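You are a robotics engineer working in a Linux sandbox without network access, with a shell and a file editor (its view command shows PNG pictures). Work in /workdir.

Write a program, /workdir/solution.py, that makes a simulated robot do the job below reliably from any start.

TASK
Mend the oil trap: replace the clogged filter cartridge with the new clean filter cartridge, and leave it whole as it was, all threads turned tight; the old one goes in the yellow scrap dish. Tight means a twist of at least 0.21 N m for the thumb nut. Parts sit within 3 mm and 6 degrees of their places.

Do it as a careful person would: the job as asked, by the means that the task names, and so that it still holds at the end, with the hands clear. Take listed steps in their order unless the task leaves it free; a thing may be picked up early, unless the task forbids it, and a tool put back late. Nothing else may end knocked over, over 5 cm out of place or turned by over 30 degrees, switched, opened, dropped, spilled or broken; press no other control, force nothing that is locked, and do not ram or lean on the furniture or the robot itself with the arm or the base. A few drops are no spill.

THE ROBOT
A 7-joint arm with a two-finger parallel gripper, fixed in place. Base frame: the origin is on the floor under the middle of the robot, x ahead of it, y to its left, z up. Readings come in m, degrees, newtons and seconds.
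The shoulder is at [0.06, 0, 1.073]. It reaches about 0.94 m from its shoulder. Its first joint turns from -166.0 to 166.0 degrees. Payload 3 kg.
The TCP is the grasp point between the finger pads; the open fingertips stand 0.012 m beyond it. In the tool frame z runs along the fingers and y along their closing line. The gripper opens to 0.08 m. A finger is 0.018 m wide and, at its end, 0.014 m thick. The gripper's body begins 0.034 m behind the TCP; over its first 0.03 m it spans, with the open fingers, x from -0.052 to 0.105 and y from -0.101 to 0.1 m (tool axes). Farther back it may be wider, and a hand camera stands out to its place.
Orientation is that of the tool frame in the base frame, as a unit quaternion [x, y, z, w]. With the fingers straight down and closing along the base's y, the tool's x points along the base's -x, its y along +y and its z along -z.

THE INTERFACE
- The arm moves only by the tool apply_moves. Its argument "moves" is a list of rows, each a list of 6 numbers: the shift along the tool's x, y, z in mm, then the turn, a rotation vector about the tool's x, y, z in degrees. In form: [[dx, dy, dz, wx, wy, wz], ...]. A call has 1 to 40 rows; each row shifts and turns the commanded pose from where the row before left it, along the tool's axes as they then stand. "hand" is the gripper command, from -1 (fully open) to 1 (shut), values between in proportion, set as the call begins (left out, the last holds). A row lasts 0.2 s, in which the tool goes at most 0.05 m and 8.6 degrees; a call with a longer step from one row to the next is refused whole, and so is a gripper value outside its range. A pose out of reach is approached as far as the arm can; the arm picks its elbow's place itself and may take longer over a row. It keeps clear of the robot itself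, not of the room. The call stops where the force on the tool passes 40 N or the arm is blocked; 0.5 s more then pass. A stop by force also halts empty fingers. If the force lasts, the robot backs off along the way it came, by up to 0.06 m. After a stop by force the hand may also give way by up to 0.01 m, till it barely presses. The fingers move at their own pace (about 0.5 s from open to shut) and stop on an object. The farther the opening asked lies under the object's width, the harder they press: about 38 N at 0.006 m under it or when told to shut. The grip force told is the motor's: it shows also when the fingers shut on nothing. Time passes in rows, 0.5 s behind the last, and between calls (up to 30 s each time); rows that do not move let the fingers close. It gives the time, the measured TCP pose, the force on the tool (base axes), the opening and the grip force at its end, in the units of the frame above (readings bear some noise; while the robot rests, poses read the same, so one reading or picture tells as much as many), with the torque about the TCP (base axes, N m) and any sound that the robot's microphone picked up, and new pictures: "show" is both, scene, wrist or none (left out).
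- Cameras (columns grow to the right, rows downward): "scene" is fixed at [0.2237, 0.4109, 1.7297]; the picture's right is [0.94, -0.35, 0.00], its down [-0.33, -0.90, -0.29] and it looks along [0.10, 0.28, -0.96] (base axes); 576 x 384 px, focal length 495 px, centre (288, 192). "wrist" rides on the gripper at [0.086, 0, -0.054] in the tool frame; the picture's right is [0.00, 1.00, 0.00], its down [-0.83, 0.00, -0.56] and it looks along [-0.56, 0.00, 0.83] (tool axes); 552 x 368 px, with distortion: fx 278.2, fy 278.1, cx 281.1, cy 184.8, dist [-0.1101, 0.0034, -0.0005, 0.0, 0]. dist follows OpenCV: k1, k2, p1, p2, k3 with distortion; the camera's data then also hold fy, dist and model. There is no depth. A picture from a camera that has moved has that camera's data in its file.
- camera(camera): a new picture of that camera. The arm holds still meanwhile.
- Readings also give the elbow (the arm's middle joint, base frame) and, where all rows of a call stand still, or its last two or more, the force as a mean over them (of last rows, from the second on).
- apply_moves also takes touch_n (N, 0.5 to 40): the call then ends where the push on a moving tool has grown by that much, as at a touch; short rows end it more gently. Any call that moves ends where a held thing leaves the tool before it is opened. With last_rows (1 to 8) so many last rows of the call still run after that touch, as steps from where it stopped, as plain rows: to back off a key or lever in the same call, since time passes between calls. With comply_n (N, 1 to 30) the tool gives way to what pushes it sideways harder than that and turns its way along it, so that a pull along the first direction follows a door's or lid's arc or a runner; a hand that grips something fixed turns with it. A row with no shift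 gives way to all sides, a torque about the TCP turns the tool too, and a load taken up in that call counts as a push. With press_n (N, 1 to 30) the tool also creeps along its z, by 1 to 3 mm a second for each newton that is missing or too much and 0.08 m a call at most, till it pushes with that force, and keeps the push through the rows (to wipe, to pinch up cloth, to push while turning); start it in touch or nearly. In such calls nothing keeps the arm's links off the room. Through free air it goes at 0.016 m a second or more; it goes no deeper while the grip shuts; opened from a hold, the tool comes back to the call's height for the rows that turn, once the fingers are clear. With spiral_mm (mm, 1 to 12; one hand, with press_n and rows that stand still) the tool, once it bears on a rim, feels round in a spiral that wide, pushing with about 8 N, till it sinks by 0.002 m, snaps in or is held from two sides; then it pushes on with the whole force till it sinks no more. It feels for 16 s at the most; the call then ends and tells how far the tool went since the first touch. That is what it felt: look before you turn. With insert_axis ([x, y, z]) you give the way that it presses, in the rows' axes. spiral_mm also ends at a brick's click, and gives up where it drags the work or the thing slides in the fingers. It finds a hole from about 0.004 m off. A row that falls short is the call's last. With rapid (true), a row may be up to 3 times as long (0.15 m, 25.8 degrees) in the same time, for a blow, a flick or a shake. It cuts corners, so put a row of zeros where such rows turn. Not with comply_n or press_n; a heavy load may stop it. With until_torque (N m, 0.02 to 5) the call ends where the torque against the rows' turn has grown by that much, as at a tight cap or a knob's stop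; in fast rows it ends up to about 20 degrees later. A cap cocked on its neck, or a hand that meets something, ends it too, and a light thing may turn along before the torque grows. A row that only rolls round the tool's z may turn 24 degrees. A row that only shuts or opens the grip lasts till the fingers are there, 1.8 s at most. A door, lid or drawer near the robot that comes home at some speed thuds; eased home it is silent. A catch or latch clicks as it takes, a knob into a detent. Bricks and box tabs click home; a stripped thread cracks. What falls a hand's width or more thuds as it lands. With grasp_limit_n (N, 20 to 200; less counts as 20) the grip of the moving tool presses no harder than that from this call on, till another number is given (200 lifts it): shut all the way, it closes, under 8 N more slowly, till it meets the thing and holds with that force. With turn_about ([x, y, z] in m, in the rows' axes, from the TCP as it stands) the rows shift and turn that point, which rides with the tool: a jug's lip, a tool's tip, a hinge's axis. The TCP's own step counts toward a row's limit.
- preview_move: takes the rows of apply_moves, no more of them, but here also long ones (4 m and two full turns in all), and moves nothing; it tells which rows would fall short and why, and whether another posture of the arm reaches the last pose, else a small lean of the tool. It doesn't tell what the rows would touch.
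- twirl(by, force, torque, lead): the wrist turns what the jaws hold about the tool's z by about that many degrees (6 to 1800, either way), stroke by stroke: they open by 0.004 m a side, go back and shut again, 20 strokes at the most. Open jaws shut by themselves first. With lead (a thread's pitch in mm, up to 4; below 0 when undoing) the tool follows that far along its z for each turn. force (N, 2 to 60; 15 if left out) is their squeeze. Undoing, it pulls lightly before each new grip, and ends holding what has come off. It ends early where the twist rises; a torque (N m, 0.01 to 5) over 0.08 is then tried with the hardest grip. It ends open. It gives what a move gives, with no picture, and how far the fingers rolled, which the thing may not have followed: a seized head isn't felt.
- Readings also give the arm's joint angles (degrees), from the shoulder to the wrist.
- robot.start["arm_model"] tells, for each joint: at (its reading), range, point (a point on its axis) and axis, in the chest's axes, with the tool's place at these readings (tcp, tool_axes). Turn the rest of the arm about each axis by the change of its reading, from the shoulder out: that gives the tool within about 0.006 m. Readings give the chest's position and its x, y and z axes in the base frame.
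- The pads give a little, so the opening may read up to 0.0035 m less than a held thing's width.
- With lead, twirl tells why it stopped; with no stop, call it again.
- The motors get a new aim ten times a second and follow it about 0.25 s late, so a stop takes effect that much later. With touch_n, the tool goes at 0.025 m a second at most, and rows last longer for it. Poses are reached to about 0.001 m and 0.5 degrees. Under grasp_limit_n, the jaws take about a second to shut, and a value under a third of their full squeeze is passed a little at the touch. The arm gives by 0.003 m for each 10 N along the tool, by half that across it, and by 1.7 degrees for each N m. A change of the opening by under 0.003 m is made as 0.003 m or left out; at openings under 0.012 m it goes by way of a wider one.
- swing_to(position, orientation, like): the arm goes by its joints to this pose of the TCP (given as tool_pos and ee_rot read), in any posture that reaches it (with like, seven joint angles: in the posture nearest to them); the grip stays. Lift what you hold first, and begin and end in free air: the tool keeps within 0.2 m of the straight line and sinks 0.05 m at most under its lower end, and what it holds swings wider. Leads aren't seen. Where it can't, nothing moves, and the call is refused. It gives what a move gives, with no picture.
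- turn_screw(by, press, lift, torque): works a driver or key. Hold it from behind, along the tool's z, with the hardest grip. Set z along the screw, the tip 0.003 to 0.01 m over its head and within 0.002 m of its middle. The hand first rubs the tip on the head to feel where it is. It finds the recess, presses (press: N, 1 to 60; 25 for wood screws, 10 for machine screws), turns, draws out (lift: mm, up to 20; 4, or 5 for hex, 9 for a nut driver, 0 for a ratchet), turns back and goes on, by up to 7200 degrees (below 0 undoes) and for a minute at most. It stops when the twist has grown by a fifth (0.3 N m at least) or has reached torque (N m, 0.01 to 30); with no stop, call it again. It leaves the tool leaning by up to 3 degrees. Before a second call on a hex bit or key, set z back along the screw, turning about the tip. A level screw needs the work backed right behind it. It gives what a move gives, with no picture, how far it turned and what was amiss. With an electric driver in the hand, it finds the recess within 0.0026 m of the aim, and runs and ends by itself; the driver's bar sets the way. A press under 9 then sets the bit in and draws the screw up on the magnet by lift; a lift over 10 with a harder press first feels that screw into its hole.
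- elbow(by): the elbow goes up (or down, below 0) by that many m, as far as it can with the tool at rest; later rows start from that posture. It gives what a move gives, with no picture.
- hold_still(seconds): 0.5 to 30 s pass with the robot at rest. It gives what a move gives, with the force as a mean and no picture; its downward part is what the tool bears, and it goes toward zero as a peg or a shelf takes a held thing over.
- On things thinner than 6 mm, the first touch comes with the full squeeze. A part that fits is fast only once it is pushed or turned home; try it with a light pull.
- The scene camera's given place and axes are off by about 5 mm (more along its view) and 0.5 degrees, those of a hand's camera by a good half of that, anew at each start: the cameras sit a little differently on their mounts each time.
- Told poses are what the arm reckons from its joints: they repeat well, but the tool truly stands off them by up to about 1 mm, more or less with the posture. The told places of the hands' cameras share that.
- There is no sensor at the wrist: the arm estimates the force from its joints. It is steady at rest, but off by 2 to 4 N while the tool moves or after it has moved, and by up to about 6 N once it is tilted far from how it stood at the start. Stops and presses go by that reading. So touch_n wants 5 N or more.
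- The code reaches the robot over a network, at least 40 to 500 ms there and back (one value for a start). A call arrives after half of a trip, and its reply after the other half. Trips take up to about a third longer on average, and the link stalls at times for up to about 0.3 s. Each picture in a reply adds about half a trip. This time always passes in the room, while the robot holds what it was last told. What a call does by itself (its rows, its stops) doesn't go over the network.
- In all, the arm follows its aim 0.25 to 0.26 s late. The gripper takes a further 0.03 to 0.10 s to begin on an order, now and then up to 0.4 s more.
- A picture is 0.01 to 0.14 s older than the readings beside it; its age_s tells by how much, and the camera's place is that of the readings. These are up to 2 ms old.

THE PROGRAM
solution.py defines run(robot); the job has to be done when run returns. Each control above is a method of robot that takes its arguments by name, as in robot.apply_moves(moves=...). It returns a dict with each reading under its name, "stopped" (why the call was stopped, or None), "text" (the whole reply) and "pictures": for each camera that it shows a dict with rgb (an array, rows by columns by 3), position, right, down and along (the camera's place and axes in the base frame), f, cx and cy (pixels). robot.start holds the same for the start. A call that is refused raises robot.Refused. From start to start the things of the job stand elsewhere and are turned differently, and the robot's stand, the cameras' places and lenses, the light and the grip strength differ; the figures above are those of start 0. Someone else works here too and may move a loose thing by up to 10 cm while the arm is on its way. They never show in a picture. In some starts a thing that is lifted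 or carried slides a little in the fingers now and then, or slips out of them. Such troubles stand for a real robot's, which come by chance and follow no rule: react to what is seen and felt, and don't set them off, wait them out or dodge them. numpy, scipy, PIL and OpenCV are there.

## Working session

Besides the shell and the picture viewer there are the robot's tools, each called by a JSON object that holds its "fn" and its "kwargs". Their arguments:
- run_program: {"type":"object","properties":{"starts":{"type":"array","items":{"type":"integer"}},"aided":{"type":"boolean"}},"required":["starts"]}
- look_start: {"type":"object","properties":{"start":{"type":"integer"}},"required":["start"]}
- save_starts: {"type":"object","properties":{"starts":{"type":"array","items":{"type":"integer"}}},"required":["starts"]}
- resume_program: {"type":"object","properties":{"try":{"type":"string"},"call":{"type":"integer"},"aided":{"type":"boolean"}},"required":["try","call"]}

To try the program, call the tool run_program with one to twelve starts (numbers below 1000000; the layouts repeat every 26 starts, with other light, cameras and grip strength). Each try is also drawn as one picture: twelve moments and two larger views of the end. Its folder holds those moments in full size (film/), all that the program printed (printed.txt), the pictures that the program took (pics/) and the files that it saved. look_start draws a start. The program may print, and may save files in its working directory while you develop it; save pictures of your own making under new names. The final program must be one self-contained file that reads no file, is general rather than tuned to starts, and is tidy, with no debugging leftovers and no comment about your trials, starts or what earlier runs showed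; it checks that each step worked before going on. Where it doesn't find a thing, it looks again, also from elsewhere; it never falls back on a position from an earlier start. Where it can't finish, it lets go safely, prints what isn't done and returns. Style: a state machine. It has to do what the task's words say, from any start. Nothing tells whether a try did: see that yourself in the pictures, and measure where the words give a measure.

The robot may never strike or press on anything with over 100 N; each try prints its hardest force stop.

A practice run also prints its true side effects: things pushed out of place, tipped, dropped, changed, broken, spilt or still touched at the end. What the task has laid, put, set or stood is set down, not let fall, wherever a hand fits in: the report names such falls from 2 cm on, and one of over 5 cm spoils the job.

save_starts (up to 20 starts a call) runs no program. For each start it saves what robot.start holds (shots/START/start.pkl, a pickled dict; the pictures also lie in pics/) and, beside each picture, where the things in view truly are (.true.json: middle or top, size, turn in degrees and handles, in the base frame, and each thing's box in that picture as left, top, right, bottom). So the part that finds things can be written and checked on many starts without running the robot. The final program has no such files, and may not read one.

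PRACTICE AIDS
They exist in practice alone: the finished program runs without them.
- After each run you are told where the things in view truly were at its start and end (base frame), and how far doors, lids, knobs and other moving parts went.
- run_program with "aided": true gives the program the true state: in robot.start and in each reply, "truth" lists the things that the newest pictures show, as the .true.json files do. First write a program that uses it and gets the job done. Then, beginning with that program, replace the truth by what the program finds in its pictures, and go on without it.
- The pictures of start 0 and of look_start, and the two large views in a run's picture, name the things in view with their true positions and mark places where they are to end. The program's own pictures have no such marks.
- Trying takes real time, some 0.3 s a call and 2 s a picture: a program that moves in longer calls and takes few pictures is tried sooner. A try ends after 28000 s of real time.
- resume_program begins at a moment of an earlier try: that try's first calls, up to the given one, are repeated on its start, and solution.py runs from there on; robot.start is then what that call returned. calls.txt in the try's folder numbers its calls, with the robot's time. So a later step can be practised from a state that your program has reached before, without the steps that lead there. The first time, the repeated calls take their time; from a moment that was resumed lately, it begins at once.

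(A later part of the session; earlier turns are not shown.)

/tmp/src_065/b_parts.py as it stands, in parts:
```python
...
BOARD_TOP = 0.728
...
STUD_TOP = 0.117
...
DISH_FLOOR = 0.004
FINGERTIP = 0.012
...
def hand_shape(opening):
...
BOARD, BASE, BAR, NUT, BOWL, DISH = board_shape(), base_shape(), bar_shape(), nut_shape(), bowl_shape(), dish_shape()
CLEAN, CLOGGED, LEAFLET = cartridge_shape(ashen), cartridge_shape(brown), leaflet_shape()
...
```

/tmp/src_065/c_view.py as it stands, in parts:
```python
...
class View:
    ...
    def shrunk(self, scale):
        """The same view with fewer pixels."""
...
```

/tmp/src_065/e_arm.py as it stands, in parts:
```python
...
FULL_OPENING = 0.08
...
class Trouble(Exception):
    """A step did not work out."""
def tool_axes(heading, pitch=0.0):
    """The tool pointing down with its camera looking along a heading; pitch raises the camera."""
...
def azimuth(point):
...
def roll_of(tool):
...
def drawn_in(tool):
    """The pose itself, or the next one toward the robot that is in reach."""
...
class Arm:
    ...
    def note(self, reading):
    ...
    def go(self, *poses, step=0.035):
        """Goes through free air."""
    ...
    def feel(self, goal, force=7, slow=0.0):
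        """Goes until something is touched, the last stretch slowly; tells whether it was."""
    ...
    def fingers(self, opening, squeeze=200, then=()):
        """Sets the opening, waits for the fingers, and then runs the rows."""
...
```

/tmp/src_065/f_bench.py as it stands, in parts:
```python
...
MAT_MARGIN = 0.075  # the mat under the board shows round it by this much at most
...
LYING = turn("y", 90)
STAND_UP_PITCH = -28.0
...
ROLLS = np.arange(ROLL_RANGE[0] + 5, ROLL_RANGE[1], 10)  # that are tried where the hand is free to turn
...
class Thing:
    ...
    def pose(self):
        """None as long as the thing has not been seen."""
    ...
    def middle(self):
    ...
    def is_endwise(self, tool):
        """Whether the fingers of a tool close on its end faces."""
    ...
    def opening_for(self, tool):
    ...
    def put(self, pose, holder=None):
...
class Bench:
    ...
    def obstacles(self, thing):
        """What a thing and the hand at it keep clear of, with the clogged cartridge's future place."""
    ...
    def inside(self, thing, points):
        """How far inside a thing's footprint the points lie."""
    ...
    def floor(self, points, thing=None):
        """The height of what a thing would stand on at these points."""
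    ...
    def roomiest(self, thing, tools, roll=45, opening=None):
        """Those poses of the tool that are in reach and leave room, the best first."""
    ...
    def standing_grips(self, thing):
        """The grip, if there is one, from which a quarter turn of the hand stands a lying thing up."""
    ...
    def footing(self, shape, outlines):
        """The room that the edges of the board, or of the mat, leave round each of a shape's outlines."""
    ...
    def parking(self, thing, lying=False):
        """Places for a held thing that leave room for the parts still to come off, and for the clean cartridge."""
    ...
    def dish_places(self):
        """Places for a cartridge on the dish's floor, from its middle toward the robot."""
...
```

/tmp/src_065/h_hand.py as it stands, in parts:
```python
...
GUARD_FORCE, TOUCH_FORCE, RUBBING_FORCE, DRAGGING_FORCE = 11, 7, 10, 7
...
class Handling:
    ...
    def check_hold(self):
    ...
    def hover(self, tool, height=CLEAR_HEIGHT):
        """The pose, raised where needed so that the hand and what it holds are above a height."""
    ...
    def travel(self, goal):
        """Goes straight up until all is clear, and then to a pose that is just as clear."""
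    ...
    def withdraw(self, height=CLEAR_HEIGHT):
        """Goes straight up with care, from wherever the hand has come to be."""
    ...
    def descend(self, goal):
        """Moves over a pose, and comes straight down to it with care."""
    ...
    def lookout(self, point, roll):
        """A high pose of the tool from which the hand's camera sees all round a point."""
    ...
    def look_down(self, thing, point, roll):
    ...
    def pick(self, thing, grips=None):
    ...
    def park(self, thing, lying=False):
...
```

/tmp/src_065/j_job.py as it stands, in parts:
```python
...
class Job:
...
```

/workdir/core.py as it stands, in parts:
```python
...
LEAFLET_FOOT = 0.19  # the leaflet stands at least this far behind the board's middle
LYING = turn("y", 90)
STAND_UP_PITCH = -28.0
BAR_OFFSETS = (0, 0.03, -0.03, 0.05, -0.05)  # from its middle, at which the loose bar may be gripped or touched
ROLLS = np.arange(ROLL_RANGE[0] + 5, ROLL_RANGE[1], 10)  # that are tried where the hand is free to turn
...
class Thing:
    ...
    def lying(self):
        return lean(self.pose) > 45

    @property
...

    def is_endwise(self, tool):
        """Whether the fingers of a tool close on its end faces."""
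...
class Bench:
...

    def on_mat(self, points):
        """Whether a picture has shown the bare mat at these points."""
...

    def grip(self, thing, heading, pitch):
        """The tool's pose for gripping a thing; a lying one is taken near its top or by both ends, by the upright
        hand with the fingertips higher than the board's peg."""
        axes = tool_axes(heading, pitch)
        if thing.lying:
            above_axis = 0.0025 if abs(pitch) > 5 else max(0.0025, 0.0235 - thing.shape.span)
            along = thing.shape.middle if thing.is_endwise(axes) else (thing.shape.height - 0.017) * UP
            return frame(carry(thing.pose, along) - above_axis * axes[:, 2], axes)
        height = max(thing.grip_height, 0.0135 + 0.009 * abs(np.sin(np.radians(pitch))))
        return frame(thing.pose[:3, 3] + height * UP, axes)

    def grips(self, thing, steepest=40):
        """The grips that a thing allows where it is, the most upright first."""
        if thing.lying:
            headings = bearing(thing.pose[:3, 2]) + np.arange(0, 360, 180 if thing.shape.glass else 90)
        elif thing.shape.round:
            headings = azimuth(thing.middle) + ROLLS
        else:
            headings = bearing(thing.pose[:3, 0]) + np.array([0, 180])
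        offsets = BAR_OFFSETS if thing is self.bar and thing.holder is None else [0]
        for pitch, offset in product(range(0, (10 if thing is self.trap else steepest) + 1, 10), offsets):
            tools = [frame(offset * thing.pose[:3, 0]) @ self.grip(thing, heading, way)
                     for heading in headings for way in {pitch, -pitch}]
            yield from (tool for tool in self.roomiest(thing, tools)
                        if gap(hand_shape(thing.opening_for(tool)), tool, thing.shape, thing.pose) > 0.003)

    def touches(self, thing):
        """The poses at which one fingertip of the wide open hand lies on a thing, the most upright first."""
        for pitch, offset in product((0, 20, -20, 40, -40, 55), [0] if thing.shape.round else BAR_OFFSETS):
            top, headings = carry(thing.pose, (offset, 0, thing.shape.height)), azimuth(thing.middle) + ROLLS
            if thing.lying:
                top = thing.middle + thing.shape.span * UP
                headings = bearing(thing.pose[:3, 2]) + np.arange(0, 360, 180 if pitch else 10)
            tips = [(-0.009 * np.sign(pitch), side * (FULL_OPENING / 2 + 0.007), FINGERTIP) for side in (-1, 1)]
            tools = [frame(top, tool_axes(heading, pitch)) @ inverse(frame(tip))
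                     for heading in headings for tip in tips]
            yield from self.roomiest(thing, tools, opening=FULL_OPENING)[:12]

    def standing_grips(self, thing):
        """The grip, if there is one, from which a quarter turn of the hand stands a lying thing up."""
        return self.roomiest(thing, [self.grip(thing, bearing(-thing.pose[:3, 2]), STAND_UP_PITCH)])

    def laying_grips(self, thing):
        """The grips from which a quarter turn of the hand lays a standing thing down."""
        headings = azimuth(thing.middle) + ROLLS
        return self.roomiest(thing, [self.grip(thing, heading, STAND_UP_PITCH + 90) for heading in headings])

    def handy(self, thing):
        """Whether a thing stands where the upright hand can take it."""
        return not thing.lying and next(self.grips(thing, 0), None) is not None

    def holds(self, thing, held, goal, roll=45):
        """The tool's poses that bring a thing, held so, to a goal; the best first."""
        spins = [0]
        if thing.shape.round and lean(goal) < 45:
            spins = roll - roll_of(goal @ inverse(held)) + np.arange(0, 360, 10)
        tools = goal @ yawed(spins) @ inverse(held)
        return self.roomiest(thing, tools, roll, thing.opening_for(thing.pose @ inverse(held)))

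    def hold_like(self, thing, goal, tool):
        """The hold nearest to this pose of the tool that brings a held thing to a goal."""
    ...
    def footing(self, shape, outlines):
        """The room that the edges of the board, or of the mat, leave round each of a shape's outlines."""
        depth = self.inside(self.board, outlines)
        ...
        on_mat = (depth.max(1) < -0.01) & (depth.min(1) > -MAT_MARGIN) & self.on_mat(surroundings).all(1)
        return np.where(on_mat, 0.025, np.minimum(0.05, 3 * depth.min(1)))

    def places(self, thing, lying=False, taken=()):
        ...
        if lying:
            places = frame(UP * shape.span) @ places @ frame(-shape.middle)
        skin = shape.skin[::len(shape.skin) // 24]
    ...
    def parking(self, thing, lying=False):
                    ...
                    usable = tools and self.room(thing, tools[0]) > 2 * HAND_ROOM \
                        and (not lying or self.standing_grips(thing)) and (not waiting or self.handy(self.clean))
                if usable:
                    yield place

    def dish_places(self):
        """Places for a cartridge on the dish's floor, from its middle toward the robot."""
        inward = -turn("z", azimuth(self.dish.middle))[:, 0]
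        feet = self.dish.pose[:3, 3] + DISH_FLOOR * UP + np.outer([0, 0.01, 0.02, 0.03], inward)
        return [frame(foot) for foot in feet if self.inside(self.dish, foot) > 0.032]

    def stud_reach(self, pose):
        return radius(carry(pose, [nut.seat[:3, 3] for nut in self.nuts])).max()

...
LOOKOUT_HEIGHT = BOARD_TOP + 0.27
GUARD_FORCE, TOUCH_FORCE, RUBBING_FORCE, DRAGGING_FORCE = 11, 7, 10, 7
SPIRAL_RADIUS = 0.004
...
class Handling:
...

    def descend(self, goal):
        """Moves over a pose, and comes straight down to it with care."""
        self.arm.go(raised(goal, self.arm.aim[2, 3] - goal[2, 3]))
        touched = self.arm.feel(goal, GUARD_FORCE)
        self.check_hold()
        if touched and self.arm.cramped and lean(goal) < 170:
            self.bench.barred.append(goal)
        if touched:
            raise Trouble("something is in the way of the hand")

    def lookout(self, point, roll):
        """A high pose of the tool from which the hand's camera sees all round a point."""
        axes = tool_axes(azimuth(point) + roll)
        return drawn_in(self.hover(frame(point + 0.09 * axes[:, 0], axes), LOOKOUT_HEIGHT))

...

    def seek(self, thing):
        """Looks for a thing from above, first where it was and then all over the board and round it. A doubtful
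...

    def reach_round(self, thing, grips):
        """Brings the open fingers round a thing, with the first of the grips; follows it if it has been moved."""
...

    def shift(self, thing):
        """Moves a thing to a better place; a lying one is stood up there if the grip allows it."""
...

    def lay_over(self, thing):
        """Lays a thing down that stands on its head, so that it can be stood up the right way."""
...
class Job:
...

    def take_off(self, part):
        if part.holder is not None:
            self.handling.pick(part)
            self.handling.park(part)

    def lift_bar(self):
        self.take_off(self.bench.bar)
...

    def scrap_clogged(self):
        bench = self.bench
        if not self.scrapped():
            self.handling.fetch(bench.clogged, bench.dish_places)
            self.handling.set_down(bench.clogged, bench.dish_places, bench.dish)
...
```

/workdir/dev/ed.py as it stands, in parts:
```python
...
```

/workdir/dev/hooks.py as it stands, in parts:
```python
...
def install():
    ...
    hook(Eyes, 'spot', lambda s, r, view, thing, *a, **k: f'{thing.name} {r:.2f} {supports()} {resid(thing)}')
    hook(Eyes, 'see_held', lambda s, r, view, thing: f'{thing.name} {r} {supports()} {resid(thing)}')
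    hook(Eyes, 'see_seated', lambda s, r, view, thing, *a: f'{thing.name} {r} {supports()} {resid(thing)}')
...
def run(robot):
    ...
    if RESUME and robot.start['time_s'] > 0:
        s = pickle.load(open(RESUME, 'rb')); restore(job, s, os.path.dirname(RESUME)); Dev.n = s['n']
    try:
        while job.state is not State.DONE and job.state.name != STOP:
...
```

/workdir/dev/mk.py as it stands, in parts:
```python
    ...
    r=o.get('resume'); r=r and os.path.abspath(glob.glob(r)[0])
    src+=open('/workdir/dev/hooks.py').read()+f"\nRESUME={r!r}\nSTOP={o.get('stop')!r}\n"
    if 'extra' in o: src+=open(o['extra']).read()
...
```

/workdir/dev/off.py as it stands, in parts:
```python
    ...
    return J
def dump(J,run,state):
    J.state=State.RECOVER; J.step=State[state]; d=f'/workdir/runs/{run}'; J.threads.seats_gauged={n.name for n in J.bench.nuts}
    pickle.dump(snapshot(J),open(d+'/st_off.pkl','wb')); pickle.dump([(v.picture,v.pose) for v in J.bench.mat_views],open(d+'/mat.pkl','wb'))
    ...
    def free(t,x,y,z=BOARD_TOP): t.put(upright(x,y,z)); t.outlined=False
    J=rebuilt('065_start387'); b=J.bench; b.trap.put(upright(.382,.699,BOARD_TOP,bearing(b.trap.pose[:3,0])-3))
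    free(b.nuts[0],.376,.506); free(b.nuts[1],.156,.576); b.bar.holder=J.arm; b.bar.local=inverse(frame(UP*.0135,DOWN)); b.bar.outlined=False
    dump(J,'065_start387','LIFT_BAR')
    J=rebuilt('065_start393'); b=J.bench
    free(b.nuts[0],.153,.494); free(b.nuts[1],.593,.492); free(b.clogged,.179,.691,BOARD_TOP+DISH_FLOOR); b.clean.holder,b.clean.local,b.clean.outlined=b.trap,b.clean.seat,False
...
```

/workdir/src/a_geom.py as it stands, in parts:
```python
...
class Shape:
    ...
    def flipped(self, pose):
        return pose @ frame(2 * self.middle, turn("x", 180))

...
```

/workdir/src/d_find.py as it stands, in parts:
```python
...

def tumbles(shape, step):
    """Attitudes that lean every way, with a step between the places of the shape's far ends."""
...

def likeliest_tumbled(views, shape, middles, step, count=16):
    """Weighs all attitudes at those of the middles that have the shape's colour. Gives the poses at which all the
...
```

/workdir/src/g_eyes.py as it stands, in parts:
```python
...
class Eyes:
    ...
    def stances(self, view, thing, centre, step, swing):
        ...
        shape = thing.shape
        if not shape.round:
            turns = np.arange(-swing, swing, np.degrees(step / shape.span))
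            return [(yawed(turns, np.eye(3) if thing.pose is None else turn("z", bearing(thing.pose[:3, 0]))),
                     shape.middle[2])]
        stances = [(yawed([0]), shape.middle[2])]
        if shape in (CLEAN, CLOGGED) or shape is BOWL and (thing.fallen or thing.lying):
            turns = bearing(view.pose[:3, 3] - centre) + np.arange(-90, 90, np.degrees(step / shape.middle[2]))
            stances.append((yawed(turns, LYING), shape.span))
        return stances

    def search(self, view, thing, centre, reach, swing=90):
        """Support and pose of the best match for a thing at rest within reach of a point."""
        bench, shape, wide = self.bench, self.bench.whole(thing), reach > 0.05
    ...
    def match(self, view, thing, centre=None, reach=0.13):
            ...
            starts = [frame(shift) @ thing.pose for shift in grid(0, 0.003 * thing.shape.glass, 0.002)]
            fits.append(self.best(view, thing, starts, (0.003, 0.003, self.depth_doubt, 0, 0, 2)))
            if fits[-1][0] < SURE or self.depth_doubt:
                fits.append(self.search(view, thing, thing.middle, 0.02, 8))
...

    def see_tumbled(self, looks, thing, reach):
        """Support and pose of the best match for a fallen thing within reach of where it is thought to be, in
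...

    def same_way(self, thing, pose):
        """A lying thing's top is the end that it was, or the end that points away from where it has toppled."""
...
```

```bash
cd /workdir && python3 - <<'E'
import sys; sys.path.insert(0,'dev')
from ed import *
between('d_find','def tumbles(','def likeliest_tumbled','''def tumbles(shape):
    """Attitudes in which a shape leans every way."""
    if shape.round:
        return np.vstack([yawed(360 * shares(1 + 360 * np.sin(np.radians(tilt)), 15), turn("y", tilt))
                          for tilt in range(0, 91, 15)])
    return np.vstack([yawed(360 * shares(360 * np.cos(np.radians(slope)), 7), turn("xy", (roll, slope)))
                      for slope in range(4, 70, 8) for roll in (-45, 0, 45, 90)])


''')
sub('d_find','middles, step, count=16','middles, count=16')
sub('d_find','tumbles(shape, step):','tumbles(shape):')

# ---- bench
sub('f_bench','LYING = turn("y", 90)','LYING = turn("y", 90) @ turn("z", 90)')
sub('f_bench','''BAR_OFFSETS =''','''RIM_CLEARANCE = 0.0145  # a lying thing may be gripped by its ends this much higher, as over the dish's rim
PUSH_OPENING, PUSH_LIFT, PUSH_STROKE = 0.04, 0.008, 0.03  # with which a finger pushes the bar over
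BAR_OFFSETS =''')
sub('f_bench','''        return lean(self.pose) > 45
''','''        return self.shape.lies(self.pose)

    @property
    def askew(self):
        return not close_by(self.pose, self.shape.levelled(self.pose), np.inf, 5)
''')
between('f_bench','    def grip(self, thing','    def standing_grips','''    def grip(self, thing, heading, pitch):
        """The tool's pose for gripping a thing; a lying one is taken near its top or by both ends, by the upright
        hand with the fingertips higher than the board's peg. The hand tilts with a thing that is askew."""
        shape, axes, level = thing.shape, tool_axes(heading, pitch), thing.shape.levelled(thing.pose)
        if thing.lying:
            above_axis = 0.0025 if abs(pitch) > 5 and shape.round else max(0.0025, 0.0235 - shape.half_width)
            along = shape.middle if thing.is_endwise(axes) else (shape.height - 0.017) * UP
            point = carry(level, along) - above_axis * axes[:, 2]
        else:
            point = level[:3, 3] + max(thing.grip_height, 0.0135 + 0.009 * abs(np.sin(np.radians(pitch)))) * UP
        return thing.pose @ inverse(level) @ frame(point, axes)

    def grips(self, thing, steepest=40):
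        """The grips that a thing allows where it is, the most upright first."""
        level, shifts = thing.shape.levelled(thing.pose), [np.zeros(3)]
        if not thing.shape.round:
            headings = bearing(level[:3, 0]) + np.array([0, 180])
        elif thing.lying:
            headings = bearing(level[:3, 2]) + np.arange(0, 360, 180 if thing.shape.glass else 90)
        else:
            headings = azimuth(thing.middle) + ROLLS
        if thing is self.bar and thing.holder is None:
            shifts = np.outer(BAR_OFFSETS, thing.pose[:3, 0])
        for pitch, shift in product(range(0, (10 if thing is self.trap else steepest) + 1, 10), shifts):
            tools = [frame(shift) @ self.grip(thing, heading, way) for heading in headings for way in {pitch, -pitch}]
            higher = [raised(tool, RIM_CLEARANCE) for tool in tools
                      if thing.is_endwise(tool) and thing.shape.half_width > RIM_CLEARANCE]
            yield from (tool for tool in self.roomiest(thing, tools) or self.roomiest(thing, higher)
                        if gap(hand_shape(thing.opening_for(tool)), tool, thing.shape, thing.pose) > 0.003)

    def touches(self, thing):
        """The poses at which one fingertip of the wide open hand lies on a thing, the most upright first."""
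        for pitch, offset in product((0, 20, -20, 40, -40, 55), [0] if thing.shape.round else BAR_OFFSETS):
            top, headings = carry(thing.pose, (offset, 0, thing.shape.height)), azimuth(thing.middle) + ROLLS
            if thing.lying:
                top = thing.middle + offset * thing.pose[:3, 0] + thing.shape.half_width * UP
            if thing.lying and thing.shape.round:
                headings = bearing(thing.pose[:3, 2]) + np.arange(0, 360, 180 if pitch else 10)
            tips = [(-0.009 * np.sign(pitch), side * (FULL_OPENING / 2 + 0.007), FINGERTIP) for side in (-1, 1)]
            tools = [frame(top, tool_axes(heading, pitch)) @ inverse(frame(tip))
                     for heading in headings for tip in tips]
            yield from self.roomiest(thing, tools, opening=FULL_OPENING)[:12]

''')
between('f_bench','    def standing_grips','    def laying_grips','''    def standing_grips(self, thing):
        """The grip, if there is one, from which a quarter turn of the hand stands a lying, round thing up."""
        if not (thing.lying and thing.shape.round):
            return []
        return self.roomiest(thing, [self.grip(thing, bearing(-thing.pose[:3, 2]), STAND_UP_PITCH)])

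    def push_over(self, thing):
        """Where the stroke of the open hand begins and ends that tips the bar from its edge on to its underside, and
        where the bar then lies; None where there is no room for that."""
        if thing is not self.bar or thing.holder or not thing.lying or self.propped(thing):
            return None
        shape, way = thing.shape, -thing.pose[:3, 2]
        place = upright(*thing.pose[:3, 3] + shape.half_width * (way - UP), bearing(thing.pose[:3, 0]))
        if self.footing(shape, carry(place, shape.skin)[None])[0] > 0.02 \\
                and all(gap(shape, place, *obstacle) > 0.012 for obstacle in self.obstacles(thing)):
            for grip in self.grips(thing, 0):
                stroke = [frame(PUSH_LIFT * UP + share * PUSH_STROKE * way) @ grip for share in (0, 1)]
                if len(self.roomiest(thing, stroke, opening=PUSH_OPENING)) == 2:
                    return *stroke, place
        return None

''')
between('f_bench','    def handy','    def holds','''    def propped(self, thing):
        """Whether a loose thing has come to rest on something else, or leaning against it."""
        return thing.askew or underside(thing.shape, thing.pose) > self.floor(thing.middle) + DISH_FLOOR + 0.006

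    def handy(self, thing):
        """Whether a thing stands where the upright hand can take it."""
        return not thing.lying and not self.propped(thing) and next(self.grips(thing, 0), None) is not None

''')
sub('f_bench','frame(UP * shape.span) @ places','frame(UP * shape.half_width) @ places')
sub('f_bench','''                        and (not lying or self.standing_grips(thing)) and (not waiting or self.handy(self.clean))
''','''                        and (not lying or self.standing_grips(thing) or self.push_over(thing)) \\
                        and (not waiting or self.handy(self.clean))
''')
between('f_bench','    def dish_places','    def stud_reach','''    def dish_places(self):
        """Places for a cartridge on the dish's floor: standing, from its middle toward the robot, or else lying."""
        inward = -turn("z", azimuth(self.dish.middle))[:, 0]
        feet = self.dish.pose[:3, 3] + DISH_FLOOR * UP + np.outer([0, 0.01, 0.02, 0.03], inward)
        lying = posed(feet[:1] + CLOGGED.half_width * UP, yawed(range(0, 360, 45), LYING)) @ frame(-CLOGGED.middle)
        return [frame(foot) for foot in feet if self.inside(self.dish, foot) > 0.032] + [*lying]

''')
sub('f_bench','''        if thing.lying:
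            points = carry(here''','''        if thing.lying and thing.shape.round:
            points = carry(here''')
sub('f_bench','''        """The room that the edges of the board, or of the mat, leave round each of a shape's outlines."""''','''        """The room that the edges of the board, or of the mat, leave round each of a shape's outlines. On the mat,
        it counts for less toward the table's edge."""''')
sub('f_bench','np.where(on_mat, 0.025, ','np.where(on_mat, 0.021 + 0.1 * (MAT_MARGIN + depth.min(1)), ')
E
grep -n "LYING\|lean(" src/*.py
```

```text
src/a_geom.py:78:def lean(pose):
src/a_geom.py:162:        return lean(pose) > 45 if self.round else abs(pose[2, 1]) > abs(pose[2, 2])
src/e_arm.py:67:    return overreach(tool) <= 0 and backbend(tool) < 12 and lean(tool) > 114 \
src/f_bench.py:8:LYING = turn("y", 90) @ turn("z", 90)
src/f_bench.py:249:        if thing.shape.round and lean(goal) < 45:
src/f_bench.py:256:        if thing.shape.round and lean(goal) < 45:
src/f_bench.py:276:        places = posed(points, yawed(turns, LYING if lying else np.eye(3)))
src/f_bench.py:286:                room = np.minimum(room, (solid.distance if lean(pose) > 45 else solid.beside)(points).min(1))
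src/f_bench.py:312:        lying = posed(feet[:1] + CLOGGED.half_width * UP, yawed(range(0, 360, 45), LYING)) @ frame(-CLOGGED.middle)
src/g_eyes.py:49:            yaws = not shape.round or lean(pose) > 45
src/g_eyes.py:89:            stances.append((yawed(turns, LYING), shape.span))
src/g_eyes.py:159:        top = origin[:3, 2] if lean(origin) > 45 else carry(pose, thing.shape.middle) - origin[:3, 3]
src/h_hand.py:64:        if touched and self.arm.cramped and lean(goal) < 170:
src/h_hand.py:244:        thing.local = frame(carry(thing.local, middle), tool_axes(0, STAND_UP_PITCH).T @ LYING) @ frame(-middle)
src/j_job.py:149:    def fit_clean(self):
```

```bash
cd /workdir && python3 - <<'E'
import sys; sys.path.insert(0,'dev')
from ed import *
sub('a_geom','frame(2 * self.middle, turn("x", 180))','frame(2 * self.middle, turn("y", 180))')
sub('d_find','15), turn("y", tilt))','15), turn("zy", (90, tilt)))')
sub('f_bench','''                      if thing.is_endwise(tool) and''','''                      if thing.fallen and thing.is_endwise(tool) and''')
sub('f_bench','# a lying thing may be gripped','# a fallen thing may be gripped')
between('g_eyes','        if not shape.round:\n            turns','    def search','''        if not shape.round:
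            turns = np.arange(-swing, swing, np.degrees(step / shape.span))
            turns += 0 if thing.pose is None else bearing(thing.pose[:3, 0])
            on_edge = thing.fallen or thing.pose is not None and thing.lying
            return [(yawed(turns), shape.middle[2])] + [(yawed(turns - 90, LYING), shape.half_width)] * bool(on_edge)
        stances = [(yawed([0]), shape.middle[2])]
        if shape in (CLEAN, CLOGGED) or shape is BOWL and (thing.fallen or thing.lying):
            turns = bearing(view.pose[:3, 3] - centre) + np.arange(-90, 90, np.degrees(step / shape.middle[2]))
            stances.append((yawed(turns, LYING), shape.half_width))
        return stances

''')
sub('g_eyes','''            fits.append(self.best(view, thing, starts, (0.003, 0.003, self.depth_doubt, 0, 0, 2)))
''','''            height, tilt = (0.001, 1.5) if thing.askew else (self.depth_doubt, 0)
            fits.append(self.best(view, thing, starts, (0.003, 0.003, height, tilt, tilt, 2)))
''')
between('g_eyes','    def see_tumbled','    def same_way','''    def perches(self, thing, centre, reach):
        """The points within reach at which a thing's middle can be while it touches the bench or another thing."""
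        points = grid(centre, reach, TUMBLE_STEP)
        points[:, 2] = self.bench.floor(points)
        points = np.vstack([points + UP * height for height in np.arange(0, STUD_TOP + BAR.height, TUMBLE_STEP)])
        room = points[:, 2] - self.bench.floor(points)
        for shape, pose in self.bench.others(thing):
            room = np.minimum(room, np.maximum(shape.distance(carry(inverse(pose), points)), 0.01 * (shape is DISH)))
        return points[(room > 0.004) & (room < np.hypot(thing.shape.span, thing.shape.middle[2]) + TUMBLE_STEP)]

    def spot_tumbled(self, looks, thing, centre, reach):
        """Notes where a fallen thing shows, in whatever attitude, from views on different sides of a point. Gives
        the support; 0 where it does not show."""
        shape, others = thing.shape, self.bench.others(thing)
        starts = likeliest_tumbled([view.shrunk(0.7) for view, _ in looks], shape, self.perches(thing, centre, reach))
        starts += [pose for view, _ in looks for support, pose in [self.search(view, thing, centre, reach)] if support]
        fits = [settle_in(looks, shape, start) for start in starts]
        for support, pose in sorted(fits, key=lambda pair: -pair[0]):
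            if support >= FOUND * shape.crisp \\
                    and all(other is DISH or gap(shape, pose, other, place) > -0.005 for other, place in others):
                thing.put(self.same_way(thing, pose))
                self.bench.bed(thing)
                return support / shape.crisp
        return 0.0

''')
sub('f_bench','''    def on_mat(self''','''    def bed(self, thing):
        """Takes a thing that seems nearly level for level, and one that seems nearly on the floor for on it."""
        if not thing.askew:
            pose = thing.shape.levelled(thing.pose)
            height = underside(thing.shape, pose) - self.floor(thing.middle, thing)
            thing.put(raised(pose, -height * (abs(height) < 0.004)))

    def on_mat(self''')

between('h_hand','    def descend','    def lookout','''    def descend(self, goal):
        """Moves over a pose, and comes down to it with care; the last stretch runs along the fingers' pads."""
        path = [goal]
        if abs(goal[2, 1]) > 0.1:
            path.insert(0, frame(0.025 * (UP - goal[2, 1] * goal[:3, 1])) @ goal)
        self.arm.go(raised(path[0], self.arm.aim[2, 3] - path[0][2, 3]))
        touched = any(self.arm.feel(pose, GUARD_FORCE) for pose in path)
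        self.check_hold()
        if touched and self.arm.cramped and lean(goal) < 170:
            self.bench.barred.append(goal)
        if touched:
            raise Trouble("something is in the way of the hand")

''')
between('h_hand','    def seek','    def reach_round','''    def look_round(self, thing, point, reach):
        looks = []
        for roll in LOOKOUT_ROLLS:
            self.travel(self.lookout(point, roll))
            view = self.eyes.view()
            looks.append((view, self.eyes.blockers(view, thing)))
        return self.eyes.spot_tumbled(looks, thing, point, reach)

    def sight(self, thing, point, roll):
        """Whether a thing shows round a point. A doubtful sighting counts once another look bears it out."""
        support = self.look_round(thing, point, 0.16) if thing.tumbled else self.look_down(thing, point, roll)
        if not support or support >= SURE and not thing.shape.glass:
            return bool(support)
        seen, other_roll = thing.middle, 0 if roll else LOOKOUT_ROLLS[1]
        support = self.look_round(thing, seen, 0.06) if thing.tumbled else self.look_down(thing, seen, other_roll)
        return bool(support) and length(thing.middle - seen) < 0.01

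    def seek(self, thing):
        """Looks for a thing from above, first where it was and then all over the board and round it."""
        last, self.missing = thing.pose, None
        views = [] if last is None else [(thing.middle, roll) for roll in LOOKOUT_ROLLS[:1 if thing.tumbled else 3]]
        tiles = carry(self.bench.board.pose, [(x, y, 0) for x in (0, 0.25, -0.25) for y in (-0.11, 0.08)])
        for point, roll in views + [(point, 0) for point in tiles]:
            if self.sight(thing, point, roll):
                return
            thing.put(last)
        self.missing = thing
        raise Trouble(f"the {thing.name} is not to be found")

''')
sub('h_hand','GUARD_FORCE, TOUCH','LOOKOUT_ROLLS = (0, 110, -80)\nGUARD_FORCE, TOUCH')
sub('f_bench','''    def is_endwise''','''    @property
    def tumbled(self):
        """Whether it is looked for in all attitudes; glass shows too faintly for that."""
        return self.fallen and not self.shape.glass

    def is_endwise''')
between('h_hand','    def shift(self','    def lay_over','''    def tip_over(self, thing):
        """Lays the bar flat that stands on its edge, with a finger against its top."""
        arm, start = self.arm, thing.pose
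        first, last, place = self.bench.push_over(thing)
        arm.fingers(PUSH_OPENING)
        self.travel(drawn_in(self.hover(first)))
        if self.eyes.spot(self.eyes.view(), thing) and close_by(thing.pose, start, 0.004, 5):
            self.descend(first)
            arm.feel(last, TOUCH_FORCE, slow=PUSH_STROKE)
            thing.put(place)
            thing.fallen_at = start
            self.withdraw()
        if not self.eyes.spot(self.eyes.view(), thing):
            self.seek(thing)

    def shift(self, thing):
        """Moves a thing to a better place; a lying one is set right there if the grip allows it."""
        bench = self.bench
        if bench.push_over(thing):
            return self.tip_over(thing)
        if thing.holder is None and next(bench.grips(thing), None) is None:
            return self.drag(thing)
        self.pick(thing, lambda: bench.standing_grips(thing) or bench.grips(thing))
        self.park(thing, lying=next(bench.parking(thing), None) is None)

''')
between('j_job','    def take_off','    def lift_bar','''    def take_off(self, part):
        if part.holder is not None or part.fallen and self.bench.propped(part):
            self.handling.shift(part)

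''')
sub('j_job','''        if not self.scrapped():
            self.handling.fetch''','''        if not self.scrapped() or bench.clogged.fallen and next(bench.grips(bench.clogged), None) is not None:
            self.handling.fetch''')
sub('j_job','''    def scrap_clogged(self):
''','''    def scrap_clogged(self):
        """A cartridge that has merely fallen into the dish is taken up again and set down in its middle."""
''')
sub('dev/hooks.py','''    hook(Eyes, 'see_held',''','''    hook(Eyes, 'spot_tumbled', lambda s, r, looks, thing, c, reach: f'{thing.name} {r:.2f} {supports()} {resid(thing)} round {c.round(4).tolist()} {reach}')
    hook(Eyes, 'see_held',''')
sub('dev/off.py',"def dump(J,run,state):\n    J.state=State.RECOVER;","def dump(J,run,state):\n    J.state=State.RECOVER;")
sub('dev/hooks.py',"restore(job, s, os.path.dirname(RESUME)); Dev.n = s['n']","restore(job, s, os.path.dirname(RESUME)); Dev.n = s['n']\n        if 'st_off' in RESUME: job.arm.note(robot.start); job.arm.aim = job.arm.pose")
E
cat > /tmp/t1.py <<'E'
exec(open('/workdir/dev/off.py').read())
ims=[]
def test(J,thing,looks,start,true,reach=0.15):
    thing.put(upright(*start,BOARD_TOP)); thing.fallen_at=thing.pose
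    t0=time.time(); s=J.eyes.spot_tumbled(looks,thing,thing.middle,reach); p=thing.pose
    m=carry(p,thing.shape.middle); b=J.bench
    print(thing.name,'%.2f'%s,'err',(m-true)*1e3,'lean %.1f'%lean(p),'yaw %.1f'%bearing(p[:3,0]),'up',p[2,:3],'%.1fs'%(time.time()-t0), thing.lying,thing.askew,b.propped(thing),b.push_over(thing) is not None)
    for g in islice(b.grips(thing),3): print('   grip lean %.0f roll %.0f room %.1f'%(lean(g),roll_of(g),b.room(thing,g)*1e3),(inverse(g)@p)[:3,3]*1e3)
    for v,bl in looks: ims.append(cut(overlay(v,thing.shape,p,bl),v,m))
for run,ns,start,true in (('065_start387',(173,176,180),(.36,.67),(.331,.635,.759)),('065_start393',(247,249,251),(.19,.39),(.185,.387,.733))):
    J=loaded(run); looks=[]
    for n in ns: v=pic(f'runs/{run}/pics/{n}_wrist.json',J); J.arm.width=.04; looks.append((v,J.eyes.blockers(v,J.bench.bar)))
    test(J,J.bench.bar,looks,start,np.array(true))
sheet(ims,3)
import resource; print(resource.getrusage(resource.RUSAGE_SELF).ru_maxrss/1e3,'MB')
E
python3 /tmp/t1.py
python3 - <<'E'
import glob,os
for run in ('065_start387','065_start393','065_start388'):
    cams=[l.split()[0] for l in open(f'/workdir/runs/{run}/calls.txt') if 'camera' in l]
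    ps=sorted(int(os.path.basename(f).split('_')[0]) for f in glob.glob(f'/workdir/runs/{run}/pics/*.json'))
    print(run,[f'{p}:{c}' for p,c in zip(ps[-len(cams):],cams) if 150<p<260])
E
```

```text
clamp bar 0.93 err [-0.65 -0.43 -0.24] lean 22.7 yaw -63.3 up [-0.32  0.21  0.92] 19.1s False True True False
   grip lean 157 roll 47 room 17.9 [-30.    0.   13.5]
   grip lean 157 roll 49 room 16.6 [-50.    0.   13.5]
   grip lean 165 roll 47 room 19.1 [-32.16   0.     9.62]
clamp bar 0.98 err [-0.8   0.16  0.  ] lean 90.0 yaw 15.8 up [0. 1. 0.] 18.0s True False False False
   grip lean 180 roll 124 room 20.0 [ 0.  -6.  10.5]
   grip lean 180 roll -56 room 20.0 [ 0.   6.  10.5]
   grip lean 180 roll 127 room 16.1 [-30.   -6.   10.5]
324.84 MB
065_start387 ['154:124', '160:129', '163:132', '173:141', '176:143', '178:145', '180:147', '182:149', '184:151', '187:153', '189:155', '192:158', '194:160', '197:163', '200:165', '202:167', '204:169', '206:171', '208:173', '211:175', '213:177', '215:179', '217:181', '220:184', '223:186', '225:188', '227:190', '229:192', '231:194', '233:196', '236:198', '238:200', '240:202', '243:205', '245:207', '248:209', '250:211', '252:213', '254:215', '257:218', '259:220']
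065_start393 ['153:125', '160:131', '166:136', '169:139', '176:145', '181:150', '185:153', '191:159', '197:164', '200:167', '203:170', '207:173', '210:176', '216:182', '219:185', '225:190', '228:193', '234:198', '237:201', '240:204', '247:210', '249:212', '251:214', '253:216', '255:218', '257:220']
065_start388 ['156:126', '159:129', '166:135', '172:140', '176:143', '182:149', '188:154', '191:157', '201:166', '205:170', '209:173', '212:176', '215:179', '222:185', '225:188', '230:193', '234:196', '239:201', '242:204', '246:207', '249:210', '252:213', '257:218']
```

View /tmp/a.png

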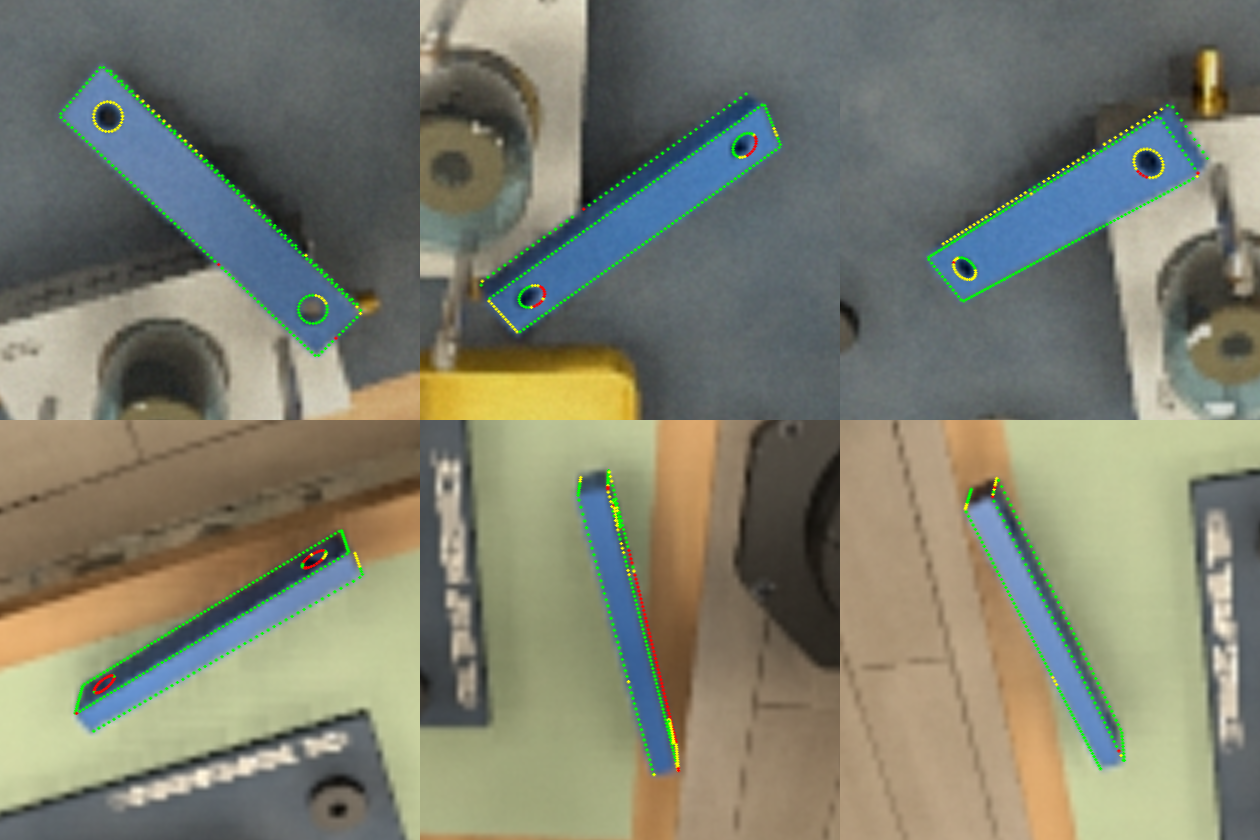

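```bash
cd /workdir && python3 dev/mk.py resume=runs/065_start387/st_off.pkl stop=LIFT_BOWL; cat dev/lg
```

```text
2311 lines
#!/bin/bash
# lg run from to [all]
awk -v a=$2 -v b=$3 -v all=$4 '{n=substr($1,2)+0} n>=a && n<=b && (all!="" || $3!=".")' /workdir/runs/$1/log.txt | sed -e 's/  */ /g' -e 's/tilt 0.0\/0 //' -e 's/ ([0-9.]*s)$//' -e "s/'grasp_limit_n'/gl/" -e 's/ \[\]$//' -e 's/thumb nut/nut/' | cut -c1-${W:-200}
```

{"fn": "resume_program", "kwargs": {"try": "065_start387", "call": 139, "aided": true}}

```text
start 387: the program ran to its end; ended at 381 s after 26 calls; force stops 0; side effects: none; picture: runs/066_start387/film.png
truly, at the start (base frame, m): oil trap base middle [0.379, 0.703, 0.787], turned -3.0 degrees; clean filter cartridge middle [0.477, 0.559, 0.753], turned -130.0 degrees; trap bowl middle [0.379, 0.703, 0.788], turned -3.0 degrees; clamp bar middle [0.379, 0.703, 0.827], turned -3.0 degrees; thumb nut middle [0.323, 0.706, 0.84], turned -3.0 degrees; thumb nut middle [0.435, 0.7, 0.84], turned -3.0 degrees; clogged filter cartridge middle [0.379, 0.703, 0.78], turned -3.0 degrees; yellow scrap dish top [0.187, 0.7, 0.732], turned -1.0 degrees; parts board middle [0.375, 0.616, 0.727], turned -1.0 degrees
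truly, at the end (base frame, m): oil trap base middle [0.382, 0.699, 0.787], turned -6.0 degrees; clean filter cartridge middle [0.477, 0.559, 0.753], turned -130.0 degrees; trap bowl middle [0.382, 0.699, 0.788], turned -6.0 degrees; clamp bar middle [0.527, 0.487, 0.734], turned 1.0 degrees; thumb nut middle [0.376, 0.506, 0.735], turned -130.0 degrees; thumb nut middle [0.156, 0.576, 0.735], turned -75.0 degrees; clogged filter cartridge middle [0.382, 0.699, 0.78], turned -6.0 degrees; yellow scrap dish top [0.186, 0.7, 0.732], turned -1.0 degrees; yellow toner plug middle [0.684, 0.642, 0.726], turned -180.0 degrees; parts board middle [0.375, 0.616, 0.727], turned -1.0 degrees; purple toner plug middle [0.727, 0.642, 0.726], turned -180.0 degrees; yellow toner plug middle [0.706, 0.702, 0.726], turned 180.0 degrees; red toner plug middle [0.769, 0.642, 0.726], turned -180.0 degrees; purple toner plug middle [0.748, 0.702, 0.726], turned 180.0 degrees; orange toner plug middle [0.812, 0.642, 0.726], turned -180.0 degrees; red toner plug middle [0.79, 0.702, 0.726], turned 180.0 degrees
calls 26 sim 381s real 102s cpu 30s
```

```bash
cd /workdir && dev/lg 066_start387 0 99; python3 dev/mk.py resume=runs/065_start393/st_off.pkl stop=FIT_NUTS
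```

```text
[0 0] ===== RECOVER
[1 302] !! TRUE clamp bar at rest [-15.8 -21.4 25. 158. ] [0.331, 0.635, 0.759] 158 -63.0
[8 316] spot_tumbled clamp bar 0.93 [0.51, 0.72, 0.37] err [-0.7 -0.4 0. ] tilt 22.8/158 dyaw -0.3 round [0.3468, 0.6564, 0.734] 0.16
[8 316] seek clamp bar err [-0.7 -0.4 0. ] tilt 22.8/158 dyaw -0.3
[9 336] !! TRUE clamp bar at rest [ 0.7 0.4 -0. 135.2] [0.331, 0.635, 0.759] 158 -63.0
[9 336] ===== LIFT_BAR
[13 343] spot clamp bar 0.99 [0.99] err [-1.1 -0.2 0.6] tilt 21.7/158 dyaw -0.6
[18 354] clasp clamp bar w 0.0251 err [ 0.3 -0.6 0.4] tilt 22.0/158 dyaw -0.5 tool-err [ 0.5 -0.1 -0.6] local [-29.6 -0.1 13.8]
[19 367] !! TRUE clamp bar in hand [ 0.3 0.5 1. 179.8] [0.526, 0.485, 0.873] 180 0.0
[20 367] see_held clamp bar None [0.96, 0.78, 0.78, 0.77] err [-0.9 0.2 0.8] tilt 0.2/180 dyaw -0.7 tool-err [-0.9 -0.2 -0.8] local [-30.2 0.2 14. ]
[22 376] lower clamp bar above 0.6 err [-1. 0. 0.6] tilt 0.2/180 dyaw -0.9 tool-err [-1. -0. -0.6] local [-30.2 0.2 14. ]
[26 381] spot clamp bar 1.01 [1.01] err [-1.2 -0.3 0. ] tilt 0.0/180 dyaw -0.7
[26 381] let_go clamp bar err [-1.2 -0.3 0. ] tilt 0.0/180 dyaw -0.7
[26 381] PRINT calls 26 sim 381s real 102s cpu 30s
2311 lines
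```

{"fn": "resume_program", "kwargs": {"try": "065_start393", "call": 208, "aided": true}}

```text
start 393: the program ran to its end; ended at 542 s after 62 calls; force stops 0; side effects: none; picture: runs/067_start393/film.png
truly, at the start (base frame, m): oil trap base middle [0.286, 0.556, 0.787], turned -1.0 degrees; clean filter cartridge middle [0.468, 0.573, 0.753], turned 62.0 degrees; trap bowl middle [0.286, 0.556, 0.788], turned -1.0 degrees; clamp bar middle [0.286, 0.556, 0.827], turned -1.0 degrees; thumb nut middle [0.23, 0.557, 0.84], turned -1.0 degrees; thumb nut middle [0.342, 0.555, 0.84], turned -1.0 degrees; clogged filter cartridge middle [0.286, 0.556, 0.78], turned -1.0 degrees; yellow scrap dish top [0.18, 0.689, 0.732], turned 2.0 degrees; scrap dish middle [0.18, 0.689, 0.74], turned 2.0 degrees; parts board middle [0.372, 0.615, 0.727], turned 2.0 degrees
truly, at the end (base frame, m): oil trap base middle [0.285, 0.556, 0.787], turned -1.0 degrees; clean filter cartridge middle [0.285, 0.557, 0.78], turned 105.0 degrees; trap bowl middle [0.286, 0.556, 0.788], turned 19.0 degrees; clamp bar middle [0.285, 0.557, 0.827], turned -1.0 degrees; thumb nut middle [0.153, 0.494, 0.735], turned 13.0 degrees; thumb nut middle [0.593, 0.492, 0.735], turned -143.0 degrees; clogged filter cartridge middle [0.179, 0.691, 0.757], turned 12.0 degrees; yellow scrap dish top [0.18, 0.69, 0.732], turned 2.0 degrees; parts board middle [0.372, 0.615, 0.727], turned 2.0 degrees; scrap dish middle [0.18, 0.69, 0.74], turned 2.0 degrees; oil trap leaflet middle [0.323, 0.915, 0.853], turned 2.0 degrees; purple face towel middle [-0.076, 0.7, 0.743], its own corners [[-0.154, 0.628, 0.728], [0.003, 0.622, 0.739], [-0.005, 0.764, 0.753], [-0.132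, 0.716, 0.763]], 29% lying open; white towel dish middle [-0.075, 0.7, 0.74], turned 0.0 degrees; yellow toner plug middle [0.684, 0.642, 0.726], turned -180.0 degrees
calls 62 sim 542s real 188s cpu 39s
```

```bash
cd /workdir && dev/lg 067_start393 0 199
```

```text
[0 0] ===== RECOVER
[1 386] !! TRUE clamp bar at rest [ 2.4 -5.4 -1. 90. ] [0.185, 0.387, 0.733] 90 16.0
[8 399] spot_tumbled clamp bar 0.98 [0.89, 0.99, 0.69] err [-0.2 0.2 0. ] tilt 90.0/90 dyaw -0.2 round [0.1826, 0.3924, 0.734] 0.16
[8 399] seek clamp bar err [-0.2 0.2 0. ] tilt 90.0/90 dyaw -0.2
[9 419] ===== FIT_BAR
[12 426] spot clamp bar 1.03 [1.03] err [-0.9 0.1 0. ] tilt 90.0/90 dyaw -0.3
[16 434] clasp clamp bar w 0.0113 err [-0.7 1. 0. ] tilt 90.0/90 dyaw -0.3 tool-err [-0.4 -1.1 -0. ] local [ 0.7 -6. 10.7]
[17 449] !! TRUE clamp bar in hand [-1.1 -1. 2.1 0.1] [0.374, 0.665, 0.88] 90 165.0
[18 449] see_held clamp bar None [1.02, 0.94, 0.94] err [-1.3 1.2 0.6] tilt 90.0/90 dyaw -0.2 tool-err [ 1.5 0.9 -0.6] local [ 1.1 -6.1 12.2]
[20 458] lower clamp bar above 0.3 err [-1.1 0.3 0.3] tilt 90.0/90 dyaw -0.1 tool-err [ 1.1 0.1 -0.3] local [ 1.1 -6.1 12.2]
[23 461] spot clamp bar 1.01 [1.01] err [0.3 0.6 0. ] tilt 90.0/90 dyaw -0.2
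[23 461] let_go clamp bar err [0.3 0.6 0. ] tilt 90.0/90 dyaw -0.2
[26 468] spot clamp bar 0.97 [0.97] err [-0.9 1.3 0. ] tilt 90.0/90 dyaw -0.2
[29 478] !! TRUE clamp bar at rest [ -4.1 -20.3 -7. 90. ] [0.368, 0.646, 0.734] 180 165.0
[30 484] !! TRUE clamp bar at rest [ -0.3 -1.3 -0. 180. ] [0.368, 0.646, 0.734] 180 165.0
[31 484] spot clamp bar 0.99 [0.99] err [-2.1 1.2 0. ] tilt 0.0/180 dyaw -0.2
[34 487] spot clamp bar 1.00 [1.0] err [-2. 1.2 0. ] tilt 0.0/180 dyaw -0.4
[38 495] clasp clamp bar w 0.0254 err [-1.7 1.5 0. ] tilt 0.0/180 dyaw -0.4 tool-err [-2. -1. 0.] local [-50.2 0. 15. ]
[39 504] !! TRUE clamp bar in hand [ 1.9 1.1 0.5 179.8] [0.354, 0.665, 0.874] 180 -180.0
[40 504] see_held clamp bar None [0.91, 0.63, 0.63, 0.63] err [-0.4 0.8 0.7] tilt 0.2/180 dyaw 0.3 tool-err [-0.4 -0.8 -0.7] local [-49.7 0.3 14.8]
[42 513] lower clamp bar above 0.2 err [-1.6 0.9 0.2] tilt 0.1/180 dyaw 0.2 tool-err [-1.6 -0.9 -0.2] local [-49.7 0.3 14.8]
[45 516] spot clamp bar 1.00 [1.0] err [-1.7 1.5 0. ] tilt 0.0/180 dyaw 0.1
[45 516] let_go clamp bar err [-1.7 1.5 0. ] tilt 0.0/180 dyaw 0.1
[48 518] spot clamp bar 1.03 [1.03] err [-2.4 1.5 0. ] tilt 0.0/180 dyaw 0.1
[52 526] clasp clamp bar w 0.0251 err [-0.5 0.3 0. ] tilt 0.0/180 dyaw 0.2 tool-err [-0.5 -0.3 0. ] local [ 0.8 0. 12.9]
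[53 533] !! TRUE clamp bar in hand [ -0.8 -1.2 -0.2 179.9] [0.285, 0.556, 0.873] 180 -1.0
[54 533] see_held clamp bar None [0.97, 0.89, 0.89] err [-0.9 1.3 0.2] tilt 0.2/180 dyaw -0.4 tool-err [ 0.9 1.3 -0.2] local [ 1. 0.1 12.5]
[54 533] spot oil trap 1.17 [1.17] err [-0.7 1.3 -0.5] dyaw 0.1
[57 535] see_held clamp bar None [0.89, 0.89] err [-1.2 0.6 0. ] tilt 0.3/179 dyaw 0.2 tool-err [1.2 0.6 0. ] local [ 0.9 0.2 12.5]
[57 535] spot oil trap 1.17 [1.17] err [-0.7 1.3 -0.5] dyaw 0.0
[59 540] lower clamp bar above 0.2 err [-0.6 0.9 0.2] tilt 0.1/180 dyaw 0.2 tool-err [ 0.7 0.9 -0.2] local [ 0.9 0.2 12.5]
[62 542] spot oil trap 1.15 [1.15] err [-0.7 1.4 -0.5] dyaw 0.0
[62 542] see_seated clamp bar True [0.93] err [-0.7 0.4 0. ] tilt 0.0/180 dyaw 0.0
[62 542] let_go clamp bar err [-0.7 0.4 0. ] tilt 0.0/180 dyaw 0.0
[62 542] PRINT calls 62 sim 542s real 188s cpu 39s
```

```bash
cd /workdir && ls runs/067_start393/pics/*.png | tail -6; python3 dev/mont.py /tmp/a.png 2 1.5 runs/065_start393/pics/240_wrist.png $(ls runs/067_start393/pics/*.png | tail -4 | head -1) $(ls runs/065_start393/pics/*.png | sed -n '/160_/p') $(ls runs/067_start393/pics/*.png | tail -2 | head -1); python3 - <<'E'
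import json,glob
t=json.load(open(glob.glob('/workdir/shots/0/pics/*scene*.true.json')[0]))
for x in t['things'][:8]: print(x)
E
```

```text
runs/067_start393/pics/295_wrist.png
runs/067_start393/pics/298_wrist.png
runs/067_start393/pics/301_wrist.png
runs/067_start393/pics/305_wrist.png
runs/067_start393/pics/308_wrist.png
runs/067_start393/pics/313_wrist.png
{'name': 'oil trap base', 'centre': [0.326, 0.672, 0.787], 'size': [0.202, 0.092, 0.117], 'yaw': 18.0, 'tilt': 0, 'foot_top_z': [0.728, 0.845], 'box': [244, 163, 332, 245]}
{'name': 'clean filter cartridge', 'centre': [0.593, 0.614, 0.739], 'size': [0.038, 0.038, 0.05], 'yaw': 86.0, 'tilt': 90, 'foot_top_z': [0.712, 0.766], 'box': [402, 174, 431, 197]}
{'name': 'trap bowl', 'centre': [0.326, 0.672, 0.788], 'size': [0.058, 0.058, 0.066], 'yaw': 18.0, 'tilt': 0, 'foot_top_z': [0.755, 0.821], 'box': [273, 180, 303, 216]}
{'name': 'clamp bar', 'centre': [0.326, 0.672, 0.827], 'size': [0.142, 0.026, 0.012], 'yaw': 18.0, 'tilt': 0, 'foot_top_z': [0.821, 0.833], 'box': [255, 172, 321, 221]}
{'name': 'thumb nut', 'centre': [0.273, 0.654, 0.84], 'size': [0.029, 0.029, 0.015], 'yaw': 18.0, 'tilt': 0, 'foot_top_z': [0.833, 0.848], 'box': [257, 199, 273, 216]}
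{'name': 'thumb nut', 'centre': [0.379, 0.689, 0.84], 'size': [0.029, 0.029, 0.015], 'yaw': 18.0, 'tilt': 0, 'foot_top_z': [0.833, 0.848], 'box': [303, 164, 319, 180]}
{'name': 'clogged filter cartridge', 'centre': [0.326, 0.672, 0.78], 'size': [0.038, 0.038, 0.05], 'yaw': 18.0, 'tilt': 0, 'foot_top_z': [0.755, 0.805], 'box': [281, 194, 298, 211]}
{'name': 'yellow scrap dish', 'top': [0.12, 0.785, 0.732], 'size': [0.09, 0.12], 'yaw': 0.0}
```

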